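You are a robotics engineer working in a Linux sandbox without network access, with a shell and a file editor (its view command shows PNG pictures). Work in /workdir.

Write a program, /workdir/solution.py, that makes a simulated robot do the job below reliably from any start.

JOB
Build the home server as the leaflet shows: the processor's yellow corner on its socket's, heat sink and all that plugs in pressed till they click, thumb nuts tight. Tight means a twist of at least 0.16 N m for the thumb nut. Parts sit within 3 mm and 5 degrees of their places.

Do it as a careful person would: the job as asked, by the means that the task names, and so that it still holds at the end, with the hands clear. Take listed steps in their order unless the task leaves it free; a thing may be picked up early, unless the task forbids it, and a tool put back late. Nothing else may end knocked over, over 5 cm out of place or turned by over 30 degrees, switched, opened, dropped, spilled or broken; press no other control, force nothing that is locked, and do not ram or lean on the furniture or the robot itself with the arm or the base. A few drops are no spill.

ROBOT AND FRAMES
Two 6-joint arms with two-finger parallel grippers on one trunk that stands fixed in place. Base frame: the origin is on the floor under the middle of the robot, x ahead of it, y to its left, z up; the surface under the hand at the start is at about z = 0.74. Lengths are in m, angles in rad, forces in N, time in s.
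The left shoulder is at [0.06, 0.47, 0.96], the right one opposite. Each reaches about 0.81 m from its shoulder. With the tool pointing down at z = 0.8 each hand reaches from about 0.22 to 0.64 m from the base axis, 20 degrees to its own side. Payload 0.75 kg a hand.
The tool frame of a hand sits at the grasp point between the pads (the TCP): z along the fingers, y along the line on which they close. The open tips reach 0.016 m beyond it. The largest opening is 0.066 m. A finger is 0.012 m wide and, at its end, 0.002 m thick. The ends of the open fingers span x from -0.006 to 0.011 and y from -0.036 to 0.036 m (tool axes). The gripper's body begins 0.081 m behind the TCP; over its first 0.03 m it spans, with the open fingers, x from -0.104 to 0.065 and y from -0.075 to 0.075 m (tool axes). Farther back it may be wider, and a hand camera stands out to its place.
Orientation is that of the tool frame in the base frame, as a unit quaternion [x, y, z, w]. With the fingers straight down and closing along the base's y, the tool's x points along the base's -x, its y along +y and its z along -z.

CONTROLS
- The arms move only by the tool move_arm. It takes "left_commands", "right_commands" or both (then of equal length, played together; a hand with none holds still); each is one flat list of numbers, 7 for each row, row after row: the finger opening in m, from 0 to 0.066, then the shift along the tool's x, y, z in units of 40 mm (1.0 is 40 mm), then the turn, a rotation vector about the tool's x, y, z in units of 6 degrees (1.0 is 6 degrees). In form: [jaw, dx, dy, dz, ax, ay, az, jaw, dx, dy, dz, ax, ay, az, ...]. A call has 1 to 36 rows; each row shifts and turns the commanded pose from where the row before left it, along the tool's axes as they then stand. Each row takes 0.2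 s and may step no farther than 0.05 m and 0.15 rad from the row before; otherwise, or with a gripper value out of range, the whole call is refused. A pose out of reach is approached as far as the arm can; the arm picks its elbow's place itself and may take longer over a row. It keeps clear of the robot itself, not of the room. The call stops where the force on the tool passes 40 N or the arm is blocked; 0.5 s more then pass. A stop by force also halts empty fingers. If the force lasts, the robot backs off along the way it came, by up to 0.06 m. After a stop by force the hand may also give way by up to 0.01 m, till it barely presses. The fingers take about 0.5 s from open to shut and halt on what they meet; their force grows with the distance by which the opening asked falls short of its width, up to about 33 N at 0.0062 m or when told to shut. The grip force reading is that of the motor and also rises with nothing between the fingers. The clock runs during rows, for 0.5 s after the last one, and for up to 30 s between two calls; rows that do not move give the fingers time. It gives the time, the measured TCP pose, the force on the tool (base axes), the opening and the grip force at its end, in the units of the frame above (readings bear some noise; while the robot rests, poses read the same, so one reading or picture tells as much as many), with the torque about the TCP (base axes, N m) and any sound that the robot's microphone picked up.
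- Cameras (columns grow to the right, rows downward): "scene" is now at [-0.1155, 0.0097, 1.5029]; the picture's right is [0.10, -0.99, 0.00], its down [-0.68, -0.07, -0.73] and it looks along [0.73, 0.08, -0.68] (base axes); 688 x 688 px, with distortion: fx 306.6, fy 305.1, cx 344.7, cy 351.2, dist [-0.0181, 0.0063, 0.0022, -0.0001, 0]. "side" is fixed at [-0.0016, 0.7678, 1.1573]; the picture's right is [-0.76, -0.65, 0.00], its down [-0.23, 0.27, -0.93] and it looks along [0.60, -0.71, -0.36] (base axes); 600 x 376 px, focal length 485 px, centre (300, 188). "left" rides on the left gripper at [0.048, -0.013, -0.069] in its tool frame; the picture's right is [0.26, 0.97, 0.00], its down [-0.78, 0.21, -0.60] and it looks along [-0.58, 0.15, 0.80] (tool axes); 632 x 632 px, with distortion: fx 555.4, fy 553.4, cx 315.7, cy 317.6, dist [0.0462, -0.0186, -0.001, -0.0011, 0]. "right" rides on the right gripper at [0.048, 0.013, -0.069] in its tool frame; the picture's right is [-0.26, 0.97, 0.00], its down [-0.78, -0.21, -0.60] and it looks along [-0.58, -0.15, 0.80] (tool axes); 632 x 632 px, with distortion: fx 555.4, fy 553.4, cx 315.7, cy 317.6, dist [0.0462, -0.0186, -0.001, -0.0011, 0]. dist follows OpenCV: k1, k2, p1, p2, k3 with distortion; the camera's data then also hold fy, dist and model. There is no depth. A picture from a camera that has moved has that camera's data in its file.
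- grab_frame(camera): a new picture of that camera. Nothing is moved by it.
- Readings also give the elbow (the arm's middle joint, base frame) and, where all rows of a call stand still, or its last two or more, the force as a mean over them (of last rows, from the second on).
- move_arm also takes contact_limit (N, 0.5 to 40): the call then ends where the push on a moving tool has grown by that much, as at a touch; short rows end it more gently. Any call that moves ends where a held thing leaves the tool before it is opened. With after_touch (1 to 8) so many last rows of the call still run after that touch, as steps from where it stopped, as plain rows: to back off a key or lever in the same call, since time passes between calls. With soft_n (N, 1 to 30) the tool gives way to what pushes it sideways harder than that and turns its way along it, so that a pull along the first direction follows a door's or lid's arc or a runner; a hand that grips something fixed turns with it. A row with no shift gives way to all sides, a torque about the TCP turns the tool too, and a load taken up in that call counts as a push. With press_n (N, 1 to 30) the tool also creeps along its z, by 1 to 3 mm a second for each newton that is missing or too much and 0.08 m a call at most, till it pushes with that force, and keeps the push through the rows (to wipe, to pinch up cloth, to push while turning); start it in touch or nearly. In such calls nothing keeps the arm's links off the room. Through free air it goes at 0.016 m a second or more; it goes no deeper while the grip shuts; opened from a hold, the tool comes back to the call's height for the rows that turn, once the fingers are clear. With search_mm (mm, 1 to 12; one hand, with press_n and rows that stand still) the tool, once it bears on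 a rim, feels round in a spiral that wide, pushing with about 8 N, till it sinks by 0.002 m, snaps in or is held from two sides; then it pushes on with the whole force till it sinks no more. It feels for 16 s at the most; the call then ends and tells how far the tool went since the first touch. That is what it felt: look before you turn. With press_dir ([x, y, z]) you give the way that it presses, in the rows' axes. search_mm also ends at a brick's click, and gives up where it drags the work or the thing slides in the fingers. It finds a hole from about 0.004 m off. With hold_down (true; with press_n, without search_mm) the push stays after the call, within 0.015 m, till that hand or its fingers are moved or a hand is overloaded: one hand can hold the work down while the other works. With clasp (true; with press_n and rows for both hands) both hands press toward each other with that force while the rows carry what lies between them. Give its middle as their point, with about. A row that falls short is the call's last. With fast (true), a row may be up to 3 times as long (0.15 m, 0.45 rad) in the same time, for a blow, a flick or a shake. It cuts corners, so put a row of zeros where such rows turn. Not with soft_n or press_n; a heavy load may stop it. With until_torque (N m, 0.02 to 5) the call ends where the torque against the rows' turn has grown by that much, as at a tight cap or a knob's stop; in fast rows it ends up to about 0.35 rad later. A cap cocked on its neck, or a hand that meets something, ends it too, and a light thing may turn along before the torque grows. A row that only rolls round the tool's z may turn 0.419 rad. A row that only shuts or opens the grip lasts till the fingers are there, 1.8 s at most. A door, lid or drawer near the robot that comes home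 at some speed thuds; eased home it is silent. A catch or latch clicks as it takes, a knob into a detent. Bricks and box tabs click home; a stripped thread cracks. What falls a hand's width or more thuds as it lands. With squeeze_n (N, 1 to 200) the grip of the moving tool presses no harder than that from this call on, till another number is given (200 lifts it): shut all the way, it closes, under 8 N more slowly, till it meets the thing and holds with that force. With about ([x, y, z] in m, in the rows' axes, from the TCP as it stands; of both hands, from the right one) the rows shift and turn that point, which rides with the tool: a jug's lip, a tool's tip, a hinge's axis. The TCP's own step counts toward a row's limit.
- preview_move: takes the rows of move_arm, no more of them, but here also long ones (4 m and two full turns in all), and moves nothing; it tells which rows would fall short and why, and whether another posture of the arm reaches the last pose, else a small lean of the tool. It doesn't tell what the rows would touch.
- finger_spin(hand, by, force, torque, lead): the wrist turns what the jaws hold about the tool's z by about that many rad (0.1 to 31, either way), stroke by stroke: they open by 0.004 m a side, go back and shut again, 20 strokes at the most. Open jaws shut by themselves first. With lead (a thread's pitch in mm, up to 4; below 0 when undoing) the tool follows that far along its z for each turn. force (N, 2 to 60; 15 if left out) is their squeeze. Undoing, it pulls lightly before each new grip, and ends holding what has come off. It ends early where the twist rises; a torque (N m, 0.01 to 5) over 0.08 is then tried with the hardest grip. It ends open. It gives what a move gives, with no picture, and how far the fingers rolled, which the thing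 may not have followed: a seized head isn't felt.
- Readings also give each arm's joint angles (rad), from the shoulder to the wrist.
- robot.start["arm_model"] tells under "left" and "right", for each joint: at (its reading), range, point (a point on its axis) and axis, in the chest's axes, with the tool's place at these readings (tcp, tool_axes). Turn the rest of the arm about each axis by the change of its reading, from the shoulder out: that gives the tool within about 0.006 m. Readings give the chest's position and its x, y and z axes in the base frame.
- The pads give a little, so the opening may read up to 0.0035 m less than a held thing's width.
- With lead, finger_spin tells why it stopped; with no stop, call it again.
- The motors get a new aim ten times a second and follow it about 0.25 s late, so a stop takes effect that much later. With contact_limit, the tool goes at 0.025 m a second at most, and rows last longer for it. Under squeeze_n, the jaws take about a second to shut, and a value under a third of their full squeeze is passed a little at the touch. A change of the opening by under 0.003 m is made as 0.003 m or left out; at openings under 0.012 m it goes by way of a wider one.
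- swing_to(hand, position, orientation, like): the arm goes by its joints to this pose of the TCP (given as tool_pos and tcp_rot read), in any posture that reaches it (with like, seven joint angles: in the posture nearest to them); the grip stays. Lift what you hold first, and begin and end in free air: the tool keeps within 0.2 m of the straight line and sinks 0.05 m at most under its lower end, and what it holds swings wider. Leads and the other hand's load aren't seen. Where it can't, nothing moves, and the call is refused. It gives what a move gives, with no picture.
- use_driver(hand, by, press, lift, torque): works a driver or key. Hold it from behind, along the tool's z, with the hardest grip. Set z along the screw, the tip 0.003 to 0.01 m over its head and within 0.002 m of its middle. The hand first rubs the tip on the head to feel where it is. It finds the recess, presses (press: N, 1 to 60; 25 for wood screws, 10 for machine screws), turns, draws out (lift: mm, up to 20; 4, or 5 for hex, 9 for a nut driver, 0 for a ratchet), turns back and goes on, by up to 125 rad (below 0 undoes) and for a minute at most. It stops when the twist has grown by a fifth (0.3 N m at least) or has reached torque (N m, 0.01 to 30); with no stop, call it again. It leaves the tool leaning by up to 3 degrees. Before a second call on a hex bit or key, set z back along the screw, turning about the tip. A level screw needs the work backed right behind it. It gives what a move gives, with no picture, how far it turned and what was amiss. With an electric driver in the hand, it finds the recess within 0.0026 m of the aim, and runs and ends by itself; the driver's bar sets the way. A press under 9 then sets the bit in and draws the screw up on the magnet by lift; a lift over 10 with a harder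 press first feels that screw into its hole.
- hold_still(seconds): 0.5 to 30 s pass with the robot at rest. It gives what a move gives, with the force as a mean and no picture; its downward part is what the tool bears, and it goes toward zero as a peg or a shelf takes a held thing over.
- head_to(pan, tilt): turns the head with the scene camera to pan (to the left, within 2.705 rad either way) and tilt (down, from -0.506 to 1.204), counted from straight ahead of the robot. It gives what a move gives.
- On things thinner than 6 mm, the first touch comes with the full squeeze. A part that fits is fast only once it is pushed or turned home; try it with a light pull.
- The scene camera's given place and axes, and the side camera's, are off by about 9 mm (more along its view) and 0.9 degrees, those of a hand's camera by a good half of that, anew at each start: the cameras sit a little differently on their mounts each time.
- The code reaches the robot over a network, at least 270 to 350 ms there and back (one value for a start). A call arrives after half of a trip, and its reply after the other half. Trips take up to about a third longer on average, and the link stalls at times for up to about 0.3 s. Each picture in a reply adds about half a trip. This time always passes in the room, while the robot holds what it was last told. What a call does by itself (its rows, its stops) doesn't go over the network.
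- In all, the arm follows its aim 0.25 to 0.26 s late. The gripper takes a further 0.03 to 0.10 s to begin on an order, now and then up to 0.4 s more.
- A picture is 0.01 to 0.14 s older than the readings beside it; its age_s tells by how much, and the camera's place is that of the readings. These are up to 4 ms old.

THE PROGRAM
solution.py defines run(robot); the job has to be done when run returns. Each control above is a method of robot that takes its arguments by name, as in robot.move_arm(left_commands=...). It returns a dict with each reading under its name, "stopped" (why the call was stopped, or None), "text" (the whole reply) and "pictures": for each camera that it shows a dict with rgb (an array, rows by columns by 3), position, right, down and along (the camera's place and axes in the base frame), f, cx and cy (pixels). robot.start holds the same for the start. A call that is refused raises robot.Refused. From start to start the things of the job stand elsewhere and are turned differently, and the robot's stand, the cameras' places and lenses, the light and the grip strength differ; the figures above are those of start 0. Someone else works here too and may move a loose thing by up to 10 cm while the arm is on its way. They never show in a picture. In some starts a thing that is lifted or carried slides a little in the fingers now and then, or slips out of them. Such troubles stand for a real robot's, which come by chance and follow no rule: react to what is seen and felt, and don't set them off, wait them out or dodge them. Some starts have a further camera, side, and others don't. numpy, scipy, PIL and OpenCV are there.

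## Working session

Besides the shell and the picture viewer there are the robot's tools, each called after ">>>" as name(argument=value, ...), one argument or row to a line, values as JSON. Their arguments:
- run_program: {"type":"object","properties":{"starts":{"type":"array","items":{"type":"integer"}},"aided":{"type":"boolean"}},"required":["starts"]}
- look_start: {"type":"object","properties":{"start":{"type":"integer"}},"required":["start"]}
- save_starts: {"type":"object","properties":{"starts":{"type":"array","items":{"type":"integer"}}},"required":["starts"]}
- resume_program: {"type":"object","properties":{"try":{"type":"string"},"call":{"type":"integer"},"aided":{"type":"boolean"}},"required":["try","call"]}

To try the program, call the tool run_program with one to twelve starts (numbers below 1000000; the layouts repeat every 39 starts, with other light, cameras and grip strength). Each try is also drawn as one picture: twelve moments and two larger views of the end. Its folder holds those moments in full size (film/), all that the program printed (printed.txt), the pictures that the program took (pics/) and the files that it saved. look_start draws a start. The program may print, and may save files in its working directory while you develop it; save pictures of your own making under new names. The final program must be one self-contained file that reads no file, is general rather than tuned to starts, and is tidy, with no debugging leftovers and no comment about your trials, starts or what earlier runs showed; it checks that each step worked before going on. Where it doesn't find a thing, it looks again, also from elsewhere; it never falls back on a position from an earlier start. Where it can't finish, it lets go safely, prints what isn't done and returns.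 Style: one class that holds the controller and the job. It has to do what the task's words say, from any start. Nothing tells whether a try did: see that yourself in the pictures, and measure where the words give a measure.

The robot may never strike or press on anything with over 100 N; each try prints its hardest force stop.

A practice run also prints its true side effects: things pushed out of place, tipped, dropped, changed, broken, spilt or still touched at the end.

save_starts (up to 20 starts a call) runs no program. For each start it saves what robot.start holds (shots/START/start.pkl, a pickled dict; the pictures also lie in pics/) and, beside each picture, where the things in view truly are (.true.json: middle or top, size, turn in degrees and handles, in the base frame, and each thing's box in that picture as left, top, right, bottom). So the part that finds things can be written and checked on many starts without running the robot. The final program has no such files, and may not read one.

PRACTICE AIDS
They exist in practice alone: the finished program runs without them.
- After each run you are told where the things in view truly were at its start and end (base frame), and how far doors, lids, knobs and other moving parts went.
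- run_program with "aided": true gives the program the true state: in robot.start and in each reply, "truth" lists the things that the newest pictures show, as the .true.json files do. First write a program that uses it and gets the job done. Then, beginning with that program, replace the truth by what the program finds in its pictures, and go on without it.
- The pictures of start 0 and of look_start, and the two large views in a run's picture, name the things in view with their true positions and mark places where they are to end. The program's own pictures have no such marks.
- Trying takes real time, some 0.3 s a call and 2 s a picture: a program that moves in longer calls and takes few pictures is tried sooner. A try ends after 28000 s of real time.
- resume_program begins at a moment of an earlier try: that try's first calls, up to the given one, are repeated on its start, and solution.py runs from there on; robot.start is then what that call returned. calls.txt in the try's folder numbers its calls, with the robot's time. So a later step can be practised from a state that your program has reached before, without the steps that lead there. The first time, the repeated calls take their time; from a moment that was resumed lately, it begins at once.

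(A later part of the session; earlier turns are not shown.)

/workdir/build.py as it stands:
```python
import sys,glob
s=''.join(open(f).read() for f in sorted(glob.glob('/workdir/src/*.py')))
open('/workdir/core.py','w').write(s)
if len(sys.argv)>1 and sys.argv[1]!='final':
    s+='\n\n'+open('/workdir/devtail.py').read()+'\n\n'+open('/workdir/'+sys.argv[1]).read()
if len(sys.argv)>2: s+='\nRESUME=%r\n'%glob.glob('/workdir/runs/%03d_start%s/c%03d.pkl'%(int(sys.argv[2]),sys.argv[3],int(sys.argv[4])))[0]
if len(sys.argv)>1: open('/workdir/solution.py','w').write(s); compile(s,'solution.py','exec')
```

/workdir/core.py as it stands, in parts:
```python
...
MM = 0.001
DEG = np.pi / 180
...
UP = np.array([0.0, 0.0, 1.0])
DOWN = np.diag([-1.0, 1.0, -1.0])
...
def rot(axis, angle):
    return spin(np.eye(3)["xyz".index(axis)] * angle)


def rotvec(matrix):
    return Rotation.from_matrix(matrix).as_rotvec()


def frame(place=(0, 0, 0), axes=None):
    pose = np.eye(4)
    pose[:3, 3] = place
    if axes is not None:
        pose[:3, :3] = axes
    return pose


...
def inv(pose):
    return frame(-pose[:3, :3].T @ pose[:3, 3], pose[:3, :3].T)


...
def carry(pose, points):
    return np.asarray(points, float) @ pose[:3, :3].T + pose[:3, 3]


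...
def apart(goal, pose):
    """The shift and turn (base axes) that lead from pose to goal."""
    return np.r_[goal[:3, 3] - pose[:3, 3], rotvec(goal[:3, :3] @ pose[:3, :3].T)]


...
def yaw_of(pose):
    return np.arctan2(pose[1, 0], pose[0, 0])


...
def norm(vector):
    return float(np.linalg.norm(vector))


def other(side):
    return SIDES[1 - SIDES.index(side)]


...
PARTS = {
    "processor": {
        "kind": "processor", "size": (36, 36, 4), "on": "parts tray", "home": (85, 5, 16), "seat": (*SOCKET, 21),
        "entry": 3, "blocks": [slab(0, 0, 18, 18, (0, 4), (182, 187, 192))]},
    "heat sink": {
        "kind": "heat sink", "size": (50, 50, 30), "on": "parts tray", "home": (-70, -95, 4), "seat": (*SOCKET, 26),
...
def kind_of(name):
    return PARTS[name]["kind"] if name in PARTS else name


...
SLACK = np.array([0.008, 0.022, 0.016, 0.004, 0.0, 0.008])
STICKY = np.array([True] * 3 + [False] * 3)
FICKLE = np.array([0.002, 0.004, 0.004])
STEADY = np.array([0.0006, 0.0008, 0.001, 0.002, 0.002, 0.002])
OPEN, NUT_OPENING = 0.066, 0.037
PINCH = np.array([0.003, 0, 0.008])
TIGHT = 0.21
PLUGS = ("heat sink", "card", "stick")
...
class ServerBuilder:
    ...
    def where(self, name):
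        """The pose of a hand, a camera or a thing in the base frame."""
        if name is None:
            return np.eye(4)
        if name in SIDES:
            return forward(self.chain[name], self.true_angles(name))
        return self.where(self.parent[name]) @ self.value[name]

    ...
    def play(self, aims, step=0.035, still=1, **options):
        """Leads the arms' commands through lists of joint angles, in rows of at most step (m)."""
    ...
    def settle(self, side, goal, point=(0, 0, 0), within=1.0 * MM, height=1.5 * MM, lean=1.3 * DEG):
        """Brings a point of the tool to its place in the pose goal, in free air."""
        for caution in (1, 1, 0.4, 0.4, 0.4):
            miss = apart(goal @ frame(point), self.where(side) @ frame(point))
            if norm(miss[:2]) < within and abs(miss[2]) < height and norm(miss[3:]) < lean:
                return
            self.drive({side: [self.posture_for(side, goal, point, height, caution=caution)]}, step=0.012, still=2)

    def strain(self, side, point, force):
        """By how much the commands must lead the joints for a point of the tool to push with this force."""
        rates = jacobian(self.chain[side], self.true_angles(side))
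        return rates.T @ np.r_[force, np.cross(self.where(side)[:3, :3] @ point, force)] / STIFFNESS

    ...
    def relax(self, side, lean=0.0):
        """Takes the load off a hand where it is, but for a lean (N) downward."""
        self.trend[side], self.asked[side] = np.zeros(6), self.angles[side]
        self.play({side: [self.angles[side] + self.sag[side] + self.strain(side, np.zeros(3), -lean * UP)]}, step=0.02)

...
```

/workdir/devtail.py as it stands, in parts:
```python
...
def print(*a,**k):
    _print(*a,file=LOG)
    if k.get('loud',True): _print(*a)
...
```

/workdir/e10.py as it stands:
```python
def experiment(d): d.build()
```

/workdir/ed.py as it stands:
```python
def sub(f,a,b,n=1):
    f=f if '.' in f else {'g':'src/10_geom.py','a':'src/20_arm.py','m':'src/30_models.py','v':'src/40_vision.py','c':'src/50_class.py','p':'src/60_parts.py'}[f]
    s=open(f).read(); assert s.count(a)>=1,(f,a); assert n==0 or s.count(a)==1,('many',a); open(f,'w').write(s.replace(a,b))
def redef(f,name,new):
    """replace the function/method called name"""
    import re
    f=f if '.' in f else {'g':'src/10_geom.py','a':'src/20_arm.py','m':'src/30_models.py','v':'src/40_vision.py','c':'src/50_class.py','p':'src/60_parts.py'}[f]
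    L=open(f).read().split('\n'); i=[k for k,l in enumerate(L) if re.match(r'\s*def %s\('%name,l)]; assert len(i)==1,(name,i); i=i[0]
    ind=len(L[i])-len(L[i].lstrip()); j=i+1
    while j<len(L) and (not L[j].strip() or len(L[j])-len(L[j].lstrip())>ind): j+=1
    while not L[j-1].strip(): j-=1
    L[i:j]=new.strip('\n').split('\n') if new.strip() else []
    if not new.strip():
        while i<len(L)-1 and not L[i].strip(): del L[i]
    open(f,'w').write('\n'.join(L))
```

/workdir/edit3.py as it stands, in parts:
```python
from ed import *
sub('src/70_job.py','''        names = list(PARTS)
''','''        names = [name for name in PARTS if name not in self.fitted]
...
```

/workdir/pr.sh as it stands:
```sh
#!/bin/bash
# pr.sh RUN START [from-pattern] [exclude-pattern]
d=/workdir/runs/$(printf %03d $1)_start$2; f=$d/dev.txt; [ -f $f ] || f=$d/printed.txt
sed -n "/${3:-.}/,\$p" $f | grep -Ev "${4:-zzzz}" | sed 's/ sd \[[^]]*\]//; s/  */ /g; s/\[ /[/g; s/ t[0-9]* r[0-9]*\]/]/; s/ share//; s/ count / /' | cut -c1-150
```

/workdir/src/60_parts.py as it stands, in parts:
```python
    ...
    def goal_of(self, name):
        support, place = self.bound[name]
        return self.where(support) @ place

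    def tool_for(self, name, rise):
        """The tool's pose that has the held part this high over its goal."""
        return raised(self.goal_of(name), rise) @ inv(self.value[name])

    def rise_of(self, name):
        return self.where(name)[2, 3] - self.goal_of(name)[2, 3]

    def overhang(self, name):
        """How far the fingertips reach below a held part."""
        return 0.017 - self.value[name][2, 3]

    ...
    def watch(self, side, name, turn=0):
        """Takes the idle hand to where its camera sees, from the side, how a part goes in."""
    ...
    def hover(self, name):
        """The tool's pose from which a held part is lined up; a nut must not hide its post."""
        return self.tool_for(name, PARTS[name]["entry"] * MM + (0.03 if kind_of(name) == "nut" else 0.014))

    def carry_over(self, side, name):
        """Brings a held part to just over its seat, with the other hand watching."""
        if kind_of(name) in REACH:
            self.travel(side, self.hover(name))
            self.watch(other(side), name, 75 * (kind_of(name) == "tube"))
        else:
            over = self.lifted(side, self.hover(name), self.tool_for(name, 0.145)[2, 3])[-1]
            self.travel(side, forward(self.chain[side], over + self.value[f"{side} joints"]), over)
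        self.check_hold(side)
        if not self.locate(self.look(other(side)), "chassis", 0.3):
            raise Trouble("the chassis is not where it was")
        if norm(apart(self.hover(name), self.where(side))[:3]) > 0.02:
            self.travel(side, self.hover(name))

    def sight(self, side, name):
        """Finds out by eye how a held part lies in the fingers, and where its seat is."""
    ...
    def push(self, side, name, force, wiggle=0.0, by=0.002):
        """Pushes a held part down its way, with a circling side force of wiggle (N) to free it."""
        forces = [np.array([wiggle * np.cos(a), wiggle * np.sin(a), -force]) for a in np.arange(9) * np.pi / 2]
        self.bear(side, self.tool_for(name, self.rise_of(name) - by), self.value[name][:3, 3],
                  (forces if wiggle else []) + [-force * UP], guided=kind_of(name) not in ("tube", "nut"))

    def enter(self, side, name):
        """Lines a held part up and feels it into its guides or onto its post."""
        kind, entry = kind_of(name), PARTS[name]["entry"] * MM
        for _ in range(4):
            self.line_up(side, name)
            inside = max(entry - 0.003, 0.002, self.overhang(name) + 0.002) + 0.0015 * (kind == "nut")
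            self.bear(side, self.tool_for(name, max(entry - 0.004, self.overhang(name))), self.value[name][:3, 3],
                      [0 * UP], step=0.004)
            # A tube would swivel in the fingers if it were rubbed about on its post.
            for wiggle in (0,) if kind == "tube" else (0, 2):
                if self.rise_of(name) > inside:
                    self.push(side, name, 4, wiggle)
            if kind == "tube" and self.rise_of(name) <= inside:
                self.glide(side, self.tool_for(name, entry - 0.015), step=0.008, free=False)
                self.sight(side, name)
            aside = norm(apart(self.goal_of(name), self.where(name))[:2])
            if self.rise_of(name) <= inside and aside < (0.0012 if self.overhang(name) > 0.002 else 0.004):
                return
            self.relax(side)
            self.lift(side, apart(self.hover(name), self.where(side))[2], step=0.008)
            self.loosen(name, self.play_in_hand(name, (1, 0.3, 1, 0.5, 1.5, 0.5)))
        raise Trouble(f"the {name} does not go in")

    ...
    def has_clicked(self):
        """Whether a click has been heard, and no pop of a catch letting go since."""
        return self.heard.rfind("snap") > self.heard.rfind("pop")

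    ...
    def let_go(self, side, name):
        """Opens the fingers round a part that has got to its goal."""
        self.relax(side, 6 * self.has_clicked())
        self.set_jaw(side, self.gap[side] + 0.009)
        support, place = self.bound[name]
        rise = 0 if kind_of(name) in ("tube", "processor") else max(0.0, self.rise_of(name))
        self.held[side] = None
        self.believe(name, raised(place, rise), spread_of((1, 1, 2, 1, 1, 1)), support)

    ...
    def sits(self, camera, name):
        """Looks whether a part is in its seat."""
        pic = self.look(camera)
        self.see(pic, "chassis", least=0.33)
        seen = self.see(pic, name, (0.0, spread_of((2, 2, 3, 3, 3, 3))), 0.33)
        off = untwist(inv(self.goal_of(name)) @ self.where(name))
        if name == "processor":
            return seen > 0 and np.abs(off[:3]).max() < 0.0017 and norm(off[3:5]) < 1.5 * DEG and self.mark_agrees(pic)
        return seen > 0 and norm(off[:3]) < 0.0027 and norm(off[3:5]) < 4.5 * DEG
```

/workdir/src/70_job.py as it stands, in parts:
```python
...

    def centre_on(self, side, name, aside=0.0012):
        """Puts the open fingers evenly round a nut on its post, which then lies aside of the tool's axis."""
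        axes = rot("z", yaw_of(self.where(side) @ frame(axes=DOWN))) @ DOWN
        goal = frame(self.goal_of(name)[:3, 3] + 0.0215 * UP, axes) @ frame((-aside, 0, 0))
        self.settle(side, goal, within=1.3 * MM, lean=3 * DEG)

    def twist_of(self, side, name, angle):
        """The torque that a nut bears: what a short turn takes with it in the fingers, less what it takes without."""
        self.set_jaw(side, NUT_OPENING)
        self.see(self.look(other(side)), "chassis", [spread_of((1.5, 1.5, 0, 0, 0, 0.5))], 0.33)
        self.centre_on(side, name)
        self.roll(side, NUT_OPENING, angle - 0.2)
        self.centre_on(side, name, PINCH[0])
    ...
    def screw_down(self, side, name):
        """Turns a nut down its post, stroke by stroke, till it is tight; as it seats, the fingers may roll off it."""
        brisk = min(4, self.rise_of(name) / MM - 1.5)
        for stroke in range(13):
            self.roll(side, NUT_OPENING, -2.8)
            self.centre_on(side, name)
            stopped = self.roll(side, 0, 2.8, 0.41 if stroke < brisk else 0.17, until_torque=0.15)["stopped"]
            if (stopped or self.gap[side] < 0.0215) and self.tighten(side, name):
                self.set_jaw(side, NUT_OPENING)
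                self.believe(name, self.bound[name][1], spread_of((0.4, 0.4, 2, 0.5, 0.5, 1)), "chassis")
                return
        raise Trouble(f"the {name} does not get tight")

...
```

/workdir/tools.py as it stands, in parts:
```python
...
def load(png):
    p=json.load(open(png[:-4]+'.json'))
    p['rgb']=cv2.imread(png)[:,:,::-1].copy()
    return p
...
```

```bash
cd /workdir && python3 - <<'E'
from ed import *
J='src/70_job.py'
redef(J,'centre_on','''
    def centre_on(self, side, name, aside=0.0012):
        """Puts the open fingers evenly round a nut on its post, which then lies aside of the tool's axis."""
        axes = rot("z", yaw_of(self.where(side) @ frame(axes=DOWN))) @ DOWN
        goal = frame(self.goal_of(name)[:3, 3] + 0.0215 * UP, axes) @ frame((-aside, 0, 0))
        self.settle(side, goal, within=1.3 * MM, lean=3 * DEG)
        if self.trend[side][LIFTING].any():
            # With their commands still leading, shoulder and elbow would creep on while the wrist rolls.
            self.trend[side] = np.where(LIFTING, 0, self.trend[side])
            at_rest = self.angles[side] + self.sag[side] + self.strain(side, PINCH, -UP)
            self.play({side: [np.where(LIFTING, at_rest, self.aim[side])]}, step=0.02, still=0)
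''')
sub('c','STICKY = np.array([True] * 3 + [False] * 3)\n','STICKY = np.array([True] * 3 + [False] * 3)\nLIFTING = np.array([False, True, True, False, False, False])\n')
redef(J,'tighten','''
    def tighten(self, side, name, twists):
        """Gives a nut that has stopped a few short, hard turns; tells by the twists so far whether it is tight."""
        for angle in (-0.34, -0.17, 0.0):
            twists.append(self.twist_of(side, name, angle))
            if twists[-1] > 1.35 * TIGHT or sum(torque > TIGHT for torque in twists) > 1:
                return True
            if max(twists) < TIGHT / 2:
                break
        return False
''')
sub(J,'brisk = min(4, self.rise_of(name) / MM - 1.5)','brisk, twists = min(4, self.rise_of(name) / MM - 1.5), []')
sub(J,'and self.tighten(side, name):','and self.tighten(side, name, twists):')
redef('p','line_up','''
    def line_up(self, side, name, turns):
        """Puts a held part just over its seat; a tube's end is looked at from two sides."""
        for turn, rise, within in zip(turns, (0.006, 0.003), (1.5 * MM, 0.7 * MM)):
            if kind_of(name) == "tube":
                self.watch(other(side), name, turn)
            self.sight(side, name)
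            rise += max(PARTS[name]["entry"] * MM, self.overhang(name))
            self.settle(side, self.tool_for(name, rise), self.value[name][:3, 3], within, 2 * MM)
''')
sub('p','''        for _ in range(4):
            self.line_up(side, name)
''','''        for turns in ((75, 0), (0, 75), (75, 20), (20, 95)):
            self.line_up(side, name, turns)
''')
sub('p','''                    self.push(side, name, 4, wiggle)
''','''                    self.push(side, name, 4, wiggle)
            if kind in PLUGS and inside < self.rise_of(name) < entry - 0.0013:
                self.push(side, name, 9, 2)
''')
sub('p','''        self.relax(side, 6 * self.has_clicked())
''','''        if name != "processor":
            self.relax(side, 6 * self.has_clicked())
''')
sub('p','''        else:
            over = self.lifted''','''        elif norm(apart(self.hover(name), self.where(side))[:2]) > 0.02:
            over = self.lifted''')
sub('p','''        return seen > 0 and norm(off[:3]) < 0.0027 and''','''        return seen > 0 and norm(off[:3]) < (0.0045 if name == "clear cover" else 0.0027) and''')
E
grep -n "0.0045" -A1 src/60_parts.py; ./pr.sh 38 127 "MARK shove" "haul|settle|pic" | head -32
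```

```text
253:        return seen > 0 and norm(off[:3]) < (0.0045 if name == "clear cover" else 0.0027) and norm(off[3:5]) < 4.5 * DEG
[35] MARK shove parts tray
[36] HOLD parts tray 3 of 3 left [-128.2 13.0 22.0] tilt 0 goal [427.3 357.2] -96.6
[49] POS parts tray [427.7 356.5 740.2] yaw -96.5 tilt 0.0
[49] MARK shove chassis
[49] HOLD chassis 3 of 3 left [101.9 81.8 62.2] tilt 40 right [-102.1 81.8 62.2] tilt 40 goal [400.0 46.8] 98.4
[74] POS chassis [400.4 46.3 739.5] yaw 97.5 tilt 0.1
[74] MARK shove chassis
[74] HOLD chassis 13 of 23 left [99.7 -83.9 74.0] tilt 0 right [-102.9 80.5 67.5] tilt 25 goal [400.0 46.8] -90.0
[112] POS chassis [401.8 44.3 739.5] yaw -171.8 tilt 0.0
[112] MARK shove chassis
[112] HOLD chassis 12 of 12 left [-101.8 -82.0 62.2] tilt 40 right [101.7 83.7 67.5] tilt 25 goal [400.0 46.8] -90.0
[145] POS chassis [401.0 46.9 739.5] yaw -90.5 tilt 0.0
[145] MARK shove chassis
[145] HOLD chassis 4 of 4 left [-102.0 -81.8 62.2] tilt 40 right [102.1 -81.8 62.2] tilt 40 goal [365.0 32.0] -90.0
[167] POS chassis [364.2 30.8 739.5] yaw -89.5 tilt 0.0
[168] GRIP left processor merit -1.18 [3.0 0.0 13.0] tilt 0
[187] bear [0. 0. 0.] F [2. -2.3 3. ] [0.6 1.0 6.8 0.7 -0.6 0.2] gap 34.8
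[188] bear [-0. -0. -4.] F [3.1 -2.5 7.1] [-0.0 0.4 4.9 0.5 -0.4 0.2] gap 34.8
[192] SITS processor True [-0.2 -0.2 0.1 0.5 0.0 0.1]
[192] MARK install heat sink
[192] GRIP left heat sink merit 0.96 [3.0 0.0 28.0] tilt 0
[207] bear [0. 0. 0.] F [-0.7 2.2 1.4] [0.3 0.4 7.2 -0.0 0.0 -0.1] gap 49.7
[208] bear [-0. -0. -10.] F [3. -2.1 4.4] [-0.5 0.4 0.7 -0.0 0.3 0.0] gap 49.7
[209] bear [-0. -0. -18.] F [3.5 -2.5 21.4] [0.0 0.7 0.2 0.2 0.2 0.2] gap 49.7
 !heard 210 snap
[210] bear [-0. -0. -25.] F [-1.9 5.2 24.7] [-0.2 0.7 -0.7 0.2 0.2 0.2] gap 49.7
[211] bear [-0. -0. -30.] F [-1.9 4.8 30.6] [-0.1 0.7 -0.9 0.2 0.2 0.4] gap 49.7
[215] SITS heat sink True [0.4 -0.0 -0.3 -0.2 1.5 0.1]
[215] MARK install first memory module
[215] GRIP left first memory module merit 1.67 [0.0 3.0 34.0] tilt 0
[232] bear [0. 0. 0.] F [1.2 -3.2 3.5] [0.8 0.5 7.5 -0.9 -0.8 0.0] gap 3.9
[233] bear [-0. -0. -10.] F [1.6 -1.5 10.5] [0.7 0.3 4.8 0.1 -0.2 -0.1] gap 3.9
```

```bash
cd /workdir && python3 build.py final && cat > q9.py <<'E'
import sys,glob,pickle,re,numpy as np
from core import *
np.set_printoptions(suppress=True,precision=1,linewidth=200)
for d in sys.argv[1:]:
    grips={};cur=None;out=[]
    for f in sorted(glob.glob('runs/'+d+'/p[0-9]*.pkl')):
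        pic,st,T=pickle.load(open(f,'rb'))
        h=[(s,n) for s,n in st['held'].items() if n]
        if h:
            s,n=h[0]
            if cur is None or cur[0]!=(s,n): cur=[(s,n),st['value'][n],None,0]; out.append(cur)
            cur[3]+=1
            if cur[3]<=5: cur[2]=st['value'][n]
        else: cur=None
    txt=[]
    for (s,n),a,b,k in out:
        p=inv(a)[:3,3]+inv(a)[:3,:3]@PINCH
        dlt=(carry(b,p)-carry(a,p))*1e3; r=rotvec(b[:3,:3]@a[:3,:3].T)/DEG
        txt.append('%s %+.1f,%+.1f,%+.0f'%(''.join(w[:2] for w in n.split()),dlt[0],dlt[2],r[1]))
    print(d,' | '.join(txt))
E
python3 q9.py 037_start102 038_start145 038_start127 038_start129
```

```text
037_start102 pr +0.6,+0.2,-0 | hesi -0.5,+0.3,-0 | fimemo -0.1,-0.0,+0 | sememo +0.3,-0.1,+0 | coca +0.2,-0.3,+1 | neca +0.5,+0.1,+0 | bost +0.2,+0.4,-1 | grdr +0.7,+0.0,+0 | bldr +0.3,+0.1,-0 | yedr +1.5,+0.6,+0 | redr -0.1,-1.1,-0 | clco +0.0,+0.0,+0 | falesptu -0.6,+2.0,+1 | nelesptu -1.3,+0.6,-0 | farisptu +3.9,-0.2,-0 | nerisptu +1.9,+0.4,-2 | clco -1.7,+1.8,-1 | farithnu +0.0,+0.0,+0 | farithnu -0.4,-1.8,-0 | nerithnu +0.0,+0.0,+0 | nerithnu +0.5,+0.4,+0 | nelethnu +1.2,-0.3,+1 | falethnu +0.2,+0.1,+1
038_start145 pr +0.3,+1.5,-0 | pr -0.2,-0.8,-1 | hesi -0.1,-0.4,+0 | fimemo +0.3,-0.4,+0 | sememo +0.5,-0.0,+0 | coca +0.3,-0.3,+0 | neca +0.3,-0.4,+0 | bost +0.7,-0.4,-1 | grdr +1.9,+5.8,-1 | bldr +0.1,+0.4,+0 | yedr -0.3,+2.2,-0 | redr +0.7,+0.4,-0 | clco +0.0,+0.0,+0 | falesptu +0.7,-0.0,+1 | nelesptu +0.7,+0.1,-0 | farisptu -0.2,+0.1,-0 | nerisptu +5.1,+5.9,-4 | clco -0.2,+1.7,+0 | farithnu +0.0,+0.0,+0 | farithnu +0.3,-0.4,-0 | nerithnu +0.0,+0.0,+0 | nerithnu +0.3,-0.8,+0 | nelethnu -0.1,-0.3,+0 | falethnu +0.4,+0.4,-0
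038_start127 pr +0.6,-0.6,-0 | hesi +0.3,-0.2,+0 | fimemo -0.3,-0.4,+0 | sememo -0.0,-0.5,-0 | coca -0.5,-0.5,-1 | neca -0.2,-0.8,+0 | bost -1.8,+0.6,-1 | grdr +0.4,-0.7,+0 | bldr +0.3,+0.1,+0 | yedr +0.5,-0.3,-0 | redr -1.0,-0.5,-0 | falesptu -1.0,+1.4,-1 | nelesptu +0.2,+2.3,+0 | farisptu +0.7,+0.5,+1 | nerisptu +1.0,+1.0,-0 | clco -1.0,+0.4,-1 | farithnu +0.0,+0.0,+0 | farithnu +0.7,-0.1,+0 | nerithnu +0.0,+0.0,+0 | nerithnu +1.0,+0.5,-0 | nelethnu +0.1,+0.1,+0 | falethnu -0.7,-0.1,+0
038_start129 pr -0.2,-0.1,-0 | pr +0.5,+0.0,-1 | hesi +0.8,+0.2,-0 | fimemo +0.2,+0.4,-0 | sememo -0.5,+0.2,+0 | coca -0.6,+0.1,-0 | neca +0.2,-0.0,+0 | bost -0.8,+0.9,-0 | grdr -0.4,+0.0,+0 | bldr -0.3,+0.3,-0 | yedr +0.6,-0.0,+0 | redr +0.6,-1.7,-0 | clco +0.0,+0.0,+0 | falesptu -0.3,+1.9,-0 | nelesptu -0.5,+0.8,-0 | farisptu +0.1,+0.4,-1 | nerisptu -0.5,+0.9,-1 | clco -0.2,+0.5,-0 | farithnu +0.0,+0.0,+0 | farithnu -0.1,+0.7,+1
```

```bash
cd /workdir && python3 build.py e10.py
```

```text
(no output)
```

>>> run_program(
  starts=[130,142,153,123,144,132,135,150],
)

```text
start 130: the program ran to its end; ended at 2598 s after 1175 calls; force stops 0; side effects: none; picture: runs/039_start130/film.png
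truly, at the start (base frame, m): server chassis middle [0.513, -0.132, 0.81], turned 172.0 degrees; processor middle [0.483, 0.082, 0.758], turned -92.0 degrees; spacer tube middle [0.609, -0.311, 0.803], turned -90.0 degrees; spacer tube middle [0.609, -0.371, 0.803], turned -90.0 degrees; spacer tube middle [0.609, -0.431, 0.803], turned -90.0 degrees; spacer tube middle [0.609, -0.491, 0.803], turned -90.0 degrees; clear cover middle [0.461, -0.4, 0.771], turned -90.0 degrees; heat sink middle [0.389, 0.241, 0.759], turned -92.0 degrees; memory module middle [0.49, 0.262, 0.762], turned -92.0 degrees; memory module middle [0.488, 0.222, 0.762], turned -92.0 degrees; boot stick middle [0.578, 0.078, 0.765], turned -92.0 degrees; network card middle [0.487, 0.182, 0.775], turned -92.0 degrees; controller card middle [0.485, 0.142, 0.777], turned -92.0 degrees; red drive middle [0.582, 0.178, 0.797], turned -92.0 degrees; yellow drive middle [0.585, 0.258, 0.797], turned -92.0 degrees; blue drive middle [0.58, 0.138, 0.797], turned -92.0 degrees
truly, at the end (base frame, m): server chassis middle [0.39, -0.118, 0.81], turned -87.0 degrees; processor middle [0.348, -0.068, 0.763], turned -87.0 degrees; spacer tube middle [0.466, -0.011, 0.807], turned 46.0 degrees; spacer tube middle [0.478, -0.215, 0.807], turned -104.0 degrees; spacer tube middle [0.302, -0.021, 0.807], turned -26.0 degrees; spacer tube middle [0.314, -0.225, 0.807], turned -18.0 degrees; clear cover middle [0.391, -0.117, 0.879], turned -86.0 degrees; heat sink middle [0.347, -0.068, 0.781], turned -87.0 degrees; memory module middle [0.351, -0.128, 0.774], turned -87.0 degrees; memory module middle [0.352, -0.155, 0.774], turned -87.0 degrees; boot stick middle [0.427, -0.04, 0.777], turned -86.0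 degrees; network card middle [0.354, -0.184, 0.787], turned -86.0 degrees; controller card middle [0.435, -0.187, 0.789], turned -87.0 degrees; red drive middle [0.429, -0.071, 0.81], turned -86.0 degrees; yellow drive middle [0.43, -0.098, 0.81], turned -87.0 degrees; blue drive middle [0.432, -0.127, 0.81], turned -87.0 degrees
Trouble: the blue drive has not clicked
[474 t1002 r883] REGROUP blue drive
The server is built.
[1175 t2598 r2265] end {'move_arm': 1565, 'grab_frame': 201} cpu 303

start 142: the program ran to its end; ended at 2378 s after 992 calls; force stops 0; side effects: none; picture: runs/039_start142/film.png
truly, at the start (base frame, m): server chassis middle [0.415, -0.024, 0.81], turned -178.0 degrees; processor middle [0.436, 0.171, 0.758], turned -88.0 degrees; spacer tube middle [0.545, -0.19, 0.803], turned -90.0 degrees; spacer tube middle [0.545, -0.25, 0.803], turned -90.0 degrees; spacer tube middle [0.546, -0.31, 0.803], turned -90.0 degrees; spacer tube middle [0.546, -0.37, 0.803], turned -90.0 degrees; clear cover middle [0.362, -0.305, 0.771], turned 177.0 degrees; heat sink middle [0.33, 0.322, 0.759], turned -88.0 degrees; memory module middle [0.429, 0.351, 0.762], turned -88.0 degrees; memory module middle [0.431, 0.311, 0.762], turned -88.0 degrees; boot stick middle [0.531, 0.175, 0.765], turned -88.0 degrees; network card middle [0.432, 0.271, 0.775], turned -88.0 degrees; controller card middle [0.434, 0.231, 0.777], turned -88.0 degrees; red drive middle [0.527, 0.275, 0.797], turned -88.0 degrees; yellow drive middle [0.524, 0.355, 0.797], turned -88.0 degrees; blue drive middle [0.529, 0.235, 0.797], turned -88.0 degrees
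truly, at the end (base frame, m): server chassis middle [0.358, -0.001, 0.81], turned -94.0 degrees; processor middle [0.321, 0.054, 0.763], turned -94.0 degrees; spacer tube middle [0.446, 0.095, 0.807], turned -13.0 degrees; spacer tube middle [0.433, -0.108, 0.807], turned -62.0 degrees; spacer tube middle [0.282, 0.106, 0.807], turned -58.0 degrees; spacer tube middle [0.269, -0.098, 0.807], turned -21.0 degrees; clear cover middle [0.357, -0.002, 0.879], turned 86.0 degrees; heat sink middle [0.321, 0.054, 0.781], turned -94.0 degrees; memory module middle [0.317, -0.006, 0.774], turned -94.0 degrees; memory module middle [0.315, -0.033, 0.774], turned -94.0 degrees; boot stick middle [0.404, 0.072, 0.777], turned -94.0 degrees; network card middle [0.313, -0.062, 0.787], turned -94.0 degrees; controller card middle [0.393, -0.075, 0.789], turned -94.0 degrees; red drive middle [0.401, 0.041, 0.809], turned -94.0 degrees; yellow drive middle [0.4, 0.013, 0.81], turned -94.0 degrees; blue drive middle [0.398, -0.015, 0.81], turned -94.0 degrees
[35 t112 r180] HUNT 12 clear cover True [-36.0 -24.1  -0.0   0.2  -0.3 -93.9]
   !call 500 move_arm stopped in row 7 (right hand): the held thing left the tool; the commanded pose is now the measured one
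Trouble: the far left spacer tube has slipped out of the fingers
[500 t1114 r919] REGROUP far left spacer tube
   !call 914 move_arm stopped in row 34 (left hand): the held thing left the tool; the commanded pose is now the measured one
The server is built.
[992 t2378 r2027] end {'move_arm': 1381, 'grab_frame': 182} cpu 285

start 153: the program ran to its end; ended at 1020 s after 455 calls; force stops 6, the hardest at 45 N; side effects: none; picture: runs/039_start153/film.png
truly, at the start (base frame, m): server chassis middle [0.479, 0.061, 0.81], turned -5.0 degrees; processor middle [0.502, 0.273, 0.758], turned -91.0 degrees; spacer tube middle [0.61, -0.105, 0.803], turned -91.0 degrees; spacer tube middle [0.61, -0.165, 0.803], turned -91.0 degrees; spacer tube middle [0.609, -0.225, 0.803], turned -91.0 degrees; spacer tube middle [0.609, -0.285, 0.803], turned -91.0 degrees; clear cover middle [0.462, -0.193, 0.771], turned -91.0 degrees; heat sink middle [0.405, 0.43, 0.759], turned -91.0 degrees; memory module middle [0.506, 0.453, 0.762], turned -91.0 degrees; memory module middle [0.505, 0.413, 0.762], turned -91.0 degrees; boot stick middle [0.597, 0.271, 0.765], turned -91.0 degrees; network card middle [0.504, 0.373, 0.775], turned -91.0 degrees; controller card middle [0.503, 0.333, 0.777], turned -91.0 degrees; red drive middle [0.599, 0.371, 0.797], turned -91.0 degrees; yellow drive middle [0.601, 0.451, 0.797], turned -91.0 degrees; blue drive middle [0.598, 0.331, 0.797], turned -91.0 degrees
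truly, at the end (base frame, m): server chassis middle [0.394, 0.06, 0.81], turned -89.0 degrees; processor middle [0.353, 0.112, 0.763], turned -89.0 degrees; spacer tube middle [0.61, -0.105, 0.803], turned -91.0 degrees; spacer tube middle [0.61, -0.165, 0.803], turned -91.0 degrees; spacer tube middle [0.609, -0.225, 0.803], turned -91.0 degrees; spacer tube middle [0.609, -0.285, 0.803], turned -91.0 degrees; clear cover middle [0.462, -0.193, 0.771], turned -91.0 degrees; heat sink middle [0.353, 0.112, 0.781], turned -89.0 degrees; memory module middle [0.354, 0.052, 0.774], turned -89.0 degrees; memory module middle [0.354, 0.025, 0.774], turned -89.0 degrees; boot stick middle [0.467, 0.123, 0.76], turned -161.0 degrees; network card middle [0.354, -0.004, 0.787], turned -89.0 degrees; controller card middle [0.435, -0.011, 0.789], turned -89.0 degrees; red drive middle [0.598, 0.41, 0.797], turned -91.0 degrees; yellow drive middle [0.599, 0.49, 0.797], turned -91.0 degrees; blue drive middle [0.598, 0.37, 0.797], turned -91.0 degrees
Trouble: the boot stick has not clicked
[378 t830 r718] REGROUP boot stick
Trouble: the fingers missed the boot stick
[396 t873 r747] REGROUP boot stick
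[406 t894 r765] HUNT 83 boot stick True [ -87.3  -41.7    1.2   -2.3   -5.8 -174.1]
   !call 415 move_arm stopped in row 4 (left hand): the force on the tool passed its limit at 40 N (the readings are from after the stop); the commanded
   !call 417 move_arm stopped in row 4 (left hand): the force on the tool passed its limit at 43 N (the readings are from after the stop); the commanded
   !call 419 move_arm stopped in row 3 (left hand): the force on the tool passed its limit at 40 N (the readings are from after the stop); the commanded
Trouble: the fingers do not get round the boot stick
[419 t928 r783] REGROUP boot stick
   !call 435 move_arm stopped in row 3 (left hand): the force on the tool passed its limit at 42 N (the readings are from after the stop); the commanded
   !call 437 move_arm stopped in row 3 (left hand): the force on the tool passed its limit at 44 N (the readings are from after the stop); the commanded
   !call 439 move_arm stopped in row 4 (left hand): the force on the tool passed its limit at 45 N (the readings are from after the stop); the commanded
Trouble: the fingers do not get round the boot stick
[439 t978 r813] REGROUP boot stick
Trouble: the left hand has no good grip on the boot stick
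Stopped: the boot stick could not be fitted. Not done: boot stick, grey drive, blue drive, yellow drive, red drive, far left spacer tube, near left spacer tube, far right spacer tube, near right spacer tube, clear cover, far right thumb nut, near right thumb nut, near left thumb nut, far left thumb nut.
[455 t1020 r838] end {'move_arm': 417, 'grab_frame': 95} cpu 164

start 123: the program ran to its end; ended at 2680 s after 1149 calls; force stops 0; side effects: none; picture: runs/039_start123/film.png
truly, at the start (base frame, m): server chassis middle [0.455, -0.075, 0.81], turned -165.0 degrees; processor middle [0.502, 0.129, 0.758], turned -86.0 degrees; spacer tube middle [0.603, -0.255, 0.803], turned -90.0 degrees; spacer tube middle [0.603, -0.315, 0.803], turned -90.0 degrees; spacer tube middle [0.603, -0.375, 0.803], turned -90.0 degrees; spacer tube middle [0.603, -0.435, 0.803], turned -90.0 degrees; clear cover middle [0.455, -0.345, 0.771], turned -90.0 degrees; heat sink middle [0.39, 0.276, 0.759], turned -86.0 degrees; memory module middle [0.488, 0.309, 0.762], turned -86.0 degrees; memory module middle [0.491, 0.269, 0.762], turned -86.0 degrees; boot stick middle [0.597, 0.137, 0.765], turned -86.0 degrees; network card middle [0.494, 0.229, 0.775], turned -86.0 degrees; controller card middle [0.497, 0.189, 0.777], turned -86.0 degrees; red drive middle [0.589, 0.236, 0.797], turned -86.0 degrees; yellow drive middle [0.583, 0.316, 0.797], turned -86.0 degrees; blue drive middle [0.592, 0.196, 0.797], turned -86.0 degrees
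truly, at the end (base frame, m): server chassis middle [0.394, -0.051, 0.81], turned -102.0 degrees; processor middle [0.366, 0.009, 0.763], turned -102.0 degrees; spacer tube middle [0.496, 0.031, 0.807], turned 27.0 degrees; spacer tube middle [0.452, -0.168, 0.807], turned -112.0 degrees; spacer tube middle [0.335, 0.066, 0.807], turned -118.0 degrees; spacer tube middle [0.292, -0.133, 0.807], turned -15.0 degrees; clear cover middle [0.394, -0.051, 0.879], turned -102.0 degrees; heat sink middle [0.366, 0.008, 0.781], turned -102.0 degrees; memory module middle [0.354, -0.05, 0.774], turned -102.0 degrees; memory module middle [0.348, -0.077, 0.774], turned -102.0 degrees; boot stick middle [0.45, 0.015, 0.777], turned -102.0 degrees; network card middle [0.341, -0.105, 0.787], turned -102.0 degrees; controller card middle [0.419, -0.13, 0.79], turned -102.0 degrees; red drive middle [0.444, -0.016, 0.81], turned -102.0 degrees; yellow drive middle [0.438, -0.043, 0.81], turned -102.0 degrees; blue drive middle [0.432, -0.07, 0.81], turned -102.0 degrees
   !call 698 move_arm stopped in row 2 (right hand): the arm was blocked; the commanded pose is now the measured one
   !call 802 move_arm stopped in row 8 (right hand): the held thing left the tool; the commanded pose is now the measured one
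Trouble: the near right thumb nut does not go in
[921 t2040 r1661] REGROUP near right thumb nut
   !call 1118 move_arm stopped in row 3 (right hand): the arm was blocked; the commanded pose is now the measured one
The server is built.
[1149 t2680 r2269] end {'move_arm': 1573, 'grab_frame': 204} cpu 307

start 144: the program ran to its end; ended at 1671 s after 774 calls; force stops 1, the hardest at 40 N; side effects: server spacer is still touched; picture: runs/039_start144/film.png
truly, at the start (base frame, m): server chassis middle [0.481, -0.119, 0.81], turned 15.0 degrees; processor middle [0.54, 0.073, 0.758], turned -91.0 degrees; spacer tube middle [0.625, -0.316, 0.803], turned -88.0 degrees; spacer tube middle [0.627, -0.376, 0.803], turned -88.0 degrees; spacer tube middle [0.629, -0.436, 0.803], turned -88.0 degrees; spacer tube middle [0.631, -0.496, 0.803], turned -88.0 degrees; clear cover middle [0.46, -0.436, 0.771], turned -176.0 degrees; heat sink middle [0.443, 0.23, 0.759], turned -91.0 degrees; memory module middle [0.543, 0.253, 0.762], turned -91.0 degrees; memory module middle [0.543, 0.213, 0.762], turned -91.0 degrees; boot stick middle [0.635, 0.072, 0.765], turned -91.0 degrees; network card middle [0.542, 0.173, 0.775], turned -91.0 degrees; controller card middle [0.541, 0.133, 0.777], turned -91.0 degrees; red drive middle [0.637, 0.172, 0.797], turned -91.0 degrees; yellow drive middle [0.638, 0.252, 0.797], turned -91.0 degrees; blue drive middle [0.636, 0.132, 0.797], turned -91.0 degrees
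truly, at the end (base frame, m): server chassis middle [0.444, -0.088, 0.81], turned -88.0 degrees; processor middle [0.403, -0.036, 0.763], turned -88.0 degrees; spacer tube middle [0.522, 0.017, 0.807], turned -2.0 degrees; spacer tube middle [0.627, -0.376, 0.803], turned -88.0 degrees; spacer tube middle [0.265, -0.05, 0.778], turned -49.0 degrees; spacer tube middle [0.631, -0.496, 0.803], turned -88.0 degrees; clear cover middle [0.46, -0.436, 0.771], turned -176.0 degrees; heat sink middle [0.402, -0.037, 0.781], turned -88.0 degrees; memory module middle [0.404, -0.097, 0.774], turned -88.0 degrees; memory module middle [0.405, -0.124, 0.774], turned -88.0 degrees; boot stick middle [0.482, -0.01, 0.777], turned -88.0 degrees; network card middle [0.406, -0.153, 0.787], turned -88.0 degrees; controller card middle [0.487, -0.158, 0.79], turned -88.0 degrees; red drive middle [0.484, -0.041, 0.81], turned -88.0 degrees; yellow drive middle [0.484, -0.069, 0.81], turned -88.0 degrees; blue drive middle [0.485, -0.097, 0.81], turned -88.0 degrees
[35 t110 r185] HUNT 12 clear cover True [-20.8 -24.5   0.7  -0.1  -0.1  91.6]
   !heard 432 pop
Trouble: the grey drive has not clicked
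[433 t938 r791] REGROUP grey drive
   !heard 546 pop
Trouble: the yellow drive has not clicked
[547 t1171 r969] REGROUP yellow drive
   !call 568 move_arm stopped in row 3 (left hand): the force on the tool passed its limit at 40 N (the readings are from after the stop); the commanded
Trouble: the right hand cannot reach that far
[753 t1624 r1351] REGROUP near left spacer tube
Trouble: the right hand cannot reach that far
[761 t1645 r1368] REGROUP near left spacer tube
Trouble: the right hand has no clear way
[765 t1653 r1377] REGROUP near left spacer tube
Trouble: the right hand has no clear way
[768 t1659 r1384] REGROUP near left spacer tube
Trouble: the right hand has no clear way
The right hand could not be cleared: the right hand has no clear way
Stopped: the near left spacer tube could not be fitted. Not done: near left spacer tube, far right spacer tube, near right spacer tube, clear cover, far right thumb nut, near right thumb nut, near left thumb nut, far left thumb nut.
[774 t1671 r1406] end {'move_arm': 833, 'grab_frame': 141} cpu 251

start 132: the program ran to its end; ended at 1772 s after 802 calls; force stops 0; side effects: none; picture: runs/039_start132/film.png
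truly, at the start (base frame, m): server chassis middle [0.534, -0.127, 0.81], turned 10.0 degrees; processor middle [0.533, 0.075, 0.758], turned -92.0 degrees; spacer tube middle [0.643, -0.306, 0.803], turned -89.0 degrees; spacer tube middle [0.645, -0.366, 0.803], turned -89.0 degrees; spacer tube middle [0.646, -0.426, 0.803], turned -89.0 degrees; spacer tube middle [0.648, -0.486, 0.803], turned -89.0 degrees; clear cover middle [0.498, -0.399, 0.771], turned -89.0 degrees; heat sink middle [0.439, 0.233, 0.759], turned -92.0 degrees; memory module middle [0.539, 0.255, 0.762], turned -92.0 degrees; memory module middle [0.538, 0.215, 0.762], turned -92.0 degrees; boot stick middle [0.628, 0.072, 0.765], turned -92.0 degrees; network card middle [0.537, 0.175, 0.775], turned -92.0 degrees; controller card middle [0.535, 0.135, 0.777], turned -92.0 degrees; red drive middle [0.632, 0.172, 0.797], turned -92.0 degrees; yellow drive middle [0.634, 0.252, 0.797], turned -92.0 degrees; blue drive middle [0.63, 0.132, 0.797], turned -92.0 degrees
truly, at the end (base frame, m): server chassis middle [0.448, -0.094, 0.81], turned -89.0 degrees; processor middle [0.407, -0.042, 0.763], turned -90.0 degrees; spacer tube middle [0.529, 0.009, 0.807], turned -35.0 degrees; spacer tube middle [0.531, -0.195, 0.807], turned -89.0 degrees; spacer tube middle [0.365, 0.007, 0.807], turned -18.0 degrees; spacer tube middle [0.367, -0.197, 0.807], turned -90.0 degrees; clear cover middle [0.449, -0.093, 0.879], turned -89.0 degrees; heat sink middle [0.408, -0.042, 0.781], turned -89.0 degrees; memory module middle [0.408, -0.102, 0.774], turned -89.0 degrees; memory module middle [0.408, -0.129, 0.774], turned -89.0 degrees; boot stick middle [0.488, -0.017, 0.778], turned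 -90.0 degrees; network card middle [0.408, -0.158, 0.787], turned -89.0 degrees; controller card middle [0.489, -0.165, 0.789], turned -89.0 degrees; red drive middle [0.489, -0.048, 0.81], turned -89.0 degrees; yellow drive middle [0.489, -0.076, 0.81], turned -89.0 degrees; blue drive middle [0.489, -0.104, 0.81], turned -89.0 degrees
Trouble: the far left spacer tube does not sit in its place
[574 t1216 r1009] REGROUP far left spacer tube
Trouble: the left hand has no good grip on the far right thumb nut
[763 t1635 r1301] REGROUP far right thumb nut
Trouble: the left hand has no good grip on the far right thumb nut
[771 t1664 r1334] REGROUP far right thumb nut
Trouble: the left hand has no good grip on the far right thumb nut
[780 t1696 r1368] REGROUP far right thumb nut
Trouble: the left hand has no good grip on the far right thumb nut
[789 t1729 r1402] REGROUP far right thumb nut
Trouble: the left hand has no good grip on the far right thumb nut
Stopped: the far right thumb nut could not be fitted. Not done: far right thumb nut, near right thumb nut, near left thumb nut, far left thumb nut.
[802 t1772 r1435] end {'move_arm': 773, 'grab_frame': 165} cpu 306

start 135: the program ran to its end; ended at 1914 s after 884 calls; force stops 0; side effects: none; picture: runs/039_start135/film.png
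truly, at the start (base frame, m): server chassis middle [0.522, 0.076, 0.81], turned -95.0 degrees; processor middle [0.549, 0.282, 0.758], turned -88.0 degrees; spacer tube middle [0.625, -0.107, 0.803], turned -90.0 degrees; spacer tube middle [0.625, -0.167, 0.803], turned -90.0 degrees; spacer tube middle [0.625, -0.227, 0.803], turned -90.0 degrees; spacer tube middle [0.624, -0.287, 0.803], turned -90.0 degrees; clear cover middle [0.477, -0.196, 0.771], turned -90.0 degrees; heat sink middle [0.444, 0.434, 0.759], turned -88.0 degrees; memory module middle [0.543, 0.462, 0.762], turned -88.0 degrees; memory module middle [0.545, 0.422, 0.762], turned -88.0 degrees; boot stick middle [0.644, 0.285, 0.765], turned -88.0 degrees; network card middle [0.546, 0.382, 0.775], turned -88.0 degrees; controller card middle [0.547, 0.342, 0.777], turned -88.0 degrees; red drive middle [0.641, 0.385, 0.797], turned -88.0 degrees; yellow drive middle [0.638, 0.465, 0.797], turned -88.0 degrees; blue drive middle [0.642, 0.345, 0.797], turned -88.0 degrees
truly, at the end (base frame, m): server chassis middle [0.446, -0.072, 0.81], turned -90.0 degrees; processor middle [0.406, -0.019, 0.763], turned -90.0 degrees; spacer tube middle [0.528, 0.03, 0.807], turned -15.0 degrees; spacer tube middle [0.527, -0.174, 0.807], turned -102.0 degrees; spacer tube middle [0.363, 0.03, 0.807], turned -18.0 degrees; spacer tube middle [0.364, -0.174, 0.807], turned -90.0 degrees; clear cover middle [0.446, -0.072, 0.879], turned -90.0 degrees; heat sink middle [0.406, -0.02, 0.781], turned -90.0 degrees; memory module middle [0.406, -0.08, 0.774], turned -90.0 degrees; memory module middle [0.405, -0.107, 0.774], turned -90.0 degrees; boot stick middle [0.486, 0.004, 0.778], turned -90.0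 degrees; network card middle [0.405, -0.136, 0.787], turned -90.0 degrees; controller card middle [0.486, -0.144, 0.789], turned -90.0 degrees; red drive middle [0.487, -0.027, 0.81], turned -90.0 degrees; yellow drive middle [0.487, -0.055, 0.81], turned -90.0 degrees; blue drive middle [0.487, -0.083, 0.81], turned -90.0 degrees
Trouble: the processor does not sit in its place
[92 t230 r249] REGROUP processor
Trouble: the processor does not sit in its place
[128 t300 r295] REGROUP processor
   !heard 440 pop
Trouble: the blue drive has not clicked
[441 t940 r784] REGROUP blue drive
   !heard 468 pop
Trouble: the blue drive has not clicked
[470 t1000 r823] REGROUP blue drive
   !heard 495 pop
Trouble: the blue drive has not clicked
[497 t1058 r861] REGROUP blue drive
Trouble: the near right spacer tube does not sit in its place
[796 t1671 r1303] REGROUP near right spacer tube
Trouble: the left hand has no good grip on the far right thumb nut
[848 t1798 r1417] REGROUP far right thumb nut
Trouble: the left hand has no good grip on the far right thumb nut
[856 t1826 r1446] REGROUP far right thumb nut
Trouble: the left hand has no good grip on the far right thumb nut
[865 t1855 r1470] REGROUP far right thumb nut
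Trouble: the left hand has no good grip on the far right thumb nut
[873 t1882 r1495] REGROUP far right thumb nut
Trouble: the left hand has no good grip on the far right thumb nut
Stopped: the far right thumb nut could not be fitted. Not done: far right thumb nut, near right thumb nut, near left thumb nut, far left thumb nut.
[884 t1914 r1524] end {'move_arm': 839, 'grab_frame': 208} cpu 300

start 150: the program ran to its end; ended at 2291 s after 978 calls; force stops 0; side effects: none; picture: runs/039_start150/film.png
truly, at the start (base frame, m): server chassis middle [0.379, -0.115, 0.81], turned -96.0 degrees; processor middle [0.402, 0.082, 0.758], turned -90.0 degrees; spacer tube middle [0.494, -0.317, 0.803], turned -90.0 degrees; spacer tube middle [0.494, -0.377, 0.803], turned -90.0 degrees; spacer tube middle [0.494, -0.437, 0.803], turned -90.0 degrees; spacer tube middle [0.494, -0.497, 0.803], turned -90.0 degrees; clear cover middle [0.346, -0.408, 0.771], turned -90.0 degrees; heat sink middle [0.301, 0.237, 0.759], turned -90.0 degrees; memory module middle [0.401, 0.262, 0.762], turned -90.0 degrees; memory module middle [0.401, 0.222, 0.762], turned -90.0 degrees; boot stick middle [0.497, 0.082, 0.765], turned -90.0 degrees; network card middle [0.401, 0.182, 0.775], turned -90.0 degrees; controller card middle [0.401, 0.142, 0.777], turned -90.0 degrees; red drive middle [0.496, 0.182, 0.797], turned -90.0 degrees; yellow drive middle [0.496, 0.262, 0.797], turned -90.0 degrees; blue drive middle [0.496, 0.142, 0.797], turned -90.0 degrees
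truly, at the end (base frame, m): server chassis middle [0.358, -0.124, 0.81], turned -89.0 degrees; processor middle [0.317, -0.072, 0.763], turned -89.0 degrees; spacer tube middle [0.439, -0.021, 0.807], turned 31.0 degrees; spacer tube middle [0.442, -0.225, 0.807], turned -47.0 degrees; spacer tube middle [0.275, -0.023, 0.807], turned -177.0 degrees; spacer tube middle [0.278, -0.227, 0.807], turned 1.0 degrees; clear cover middle [0.358, -0.124, 0.879], turned -89.0 degrees; heat sink middle [0.318, -0.072, 0.781], turned -89.0 degrees; memory module middle [0.318, -0.132, 0.774], turned -89.0 degrees; memory module middle [0.319, -0.159, 0.774], turned -89.0 degrees; boot stick middle [0.398, -0.047, 0.777], turned -89.0 degrees; network card middle [0.319, -0.188, 0.787], turned -89.0 degrees; controller card middle [0.4, -0.195, 0.789], turned -89.0 degrees; red drive middle [0.399, -0.078, 0.81], turned -89.0 degrees; yellow drive middle [0.399, -0.106, 0.81], turned -89.0 degrees; blue drive middle [0.399, -0.134, 0.81], turned -89.0 degrees
   !call 907 move_arm stopped in row 5 (right hand): the arm was blocked; the commanded pose is now the measured one
The server is built.
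[978 t2291 r2002] end {'move_arm': 1352, 'grab_frame': 179} cpu 292
```

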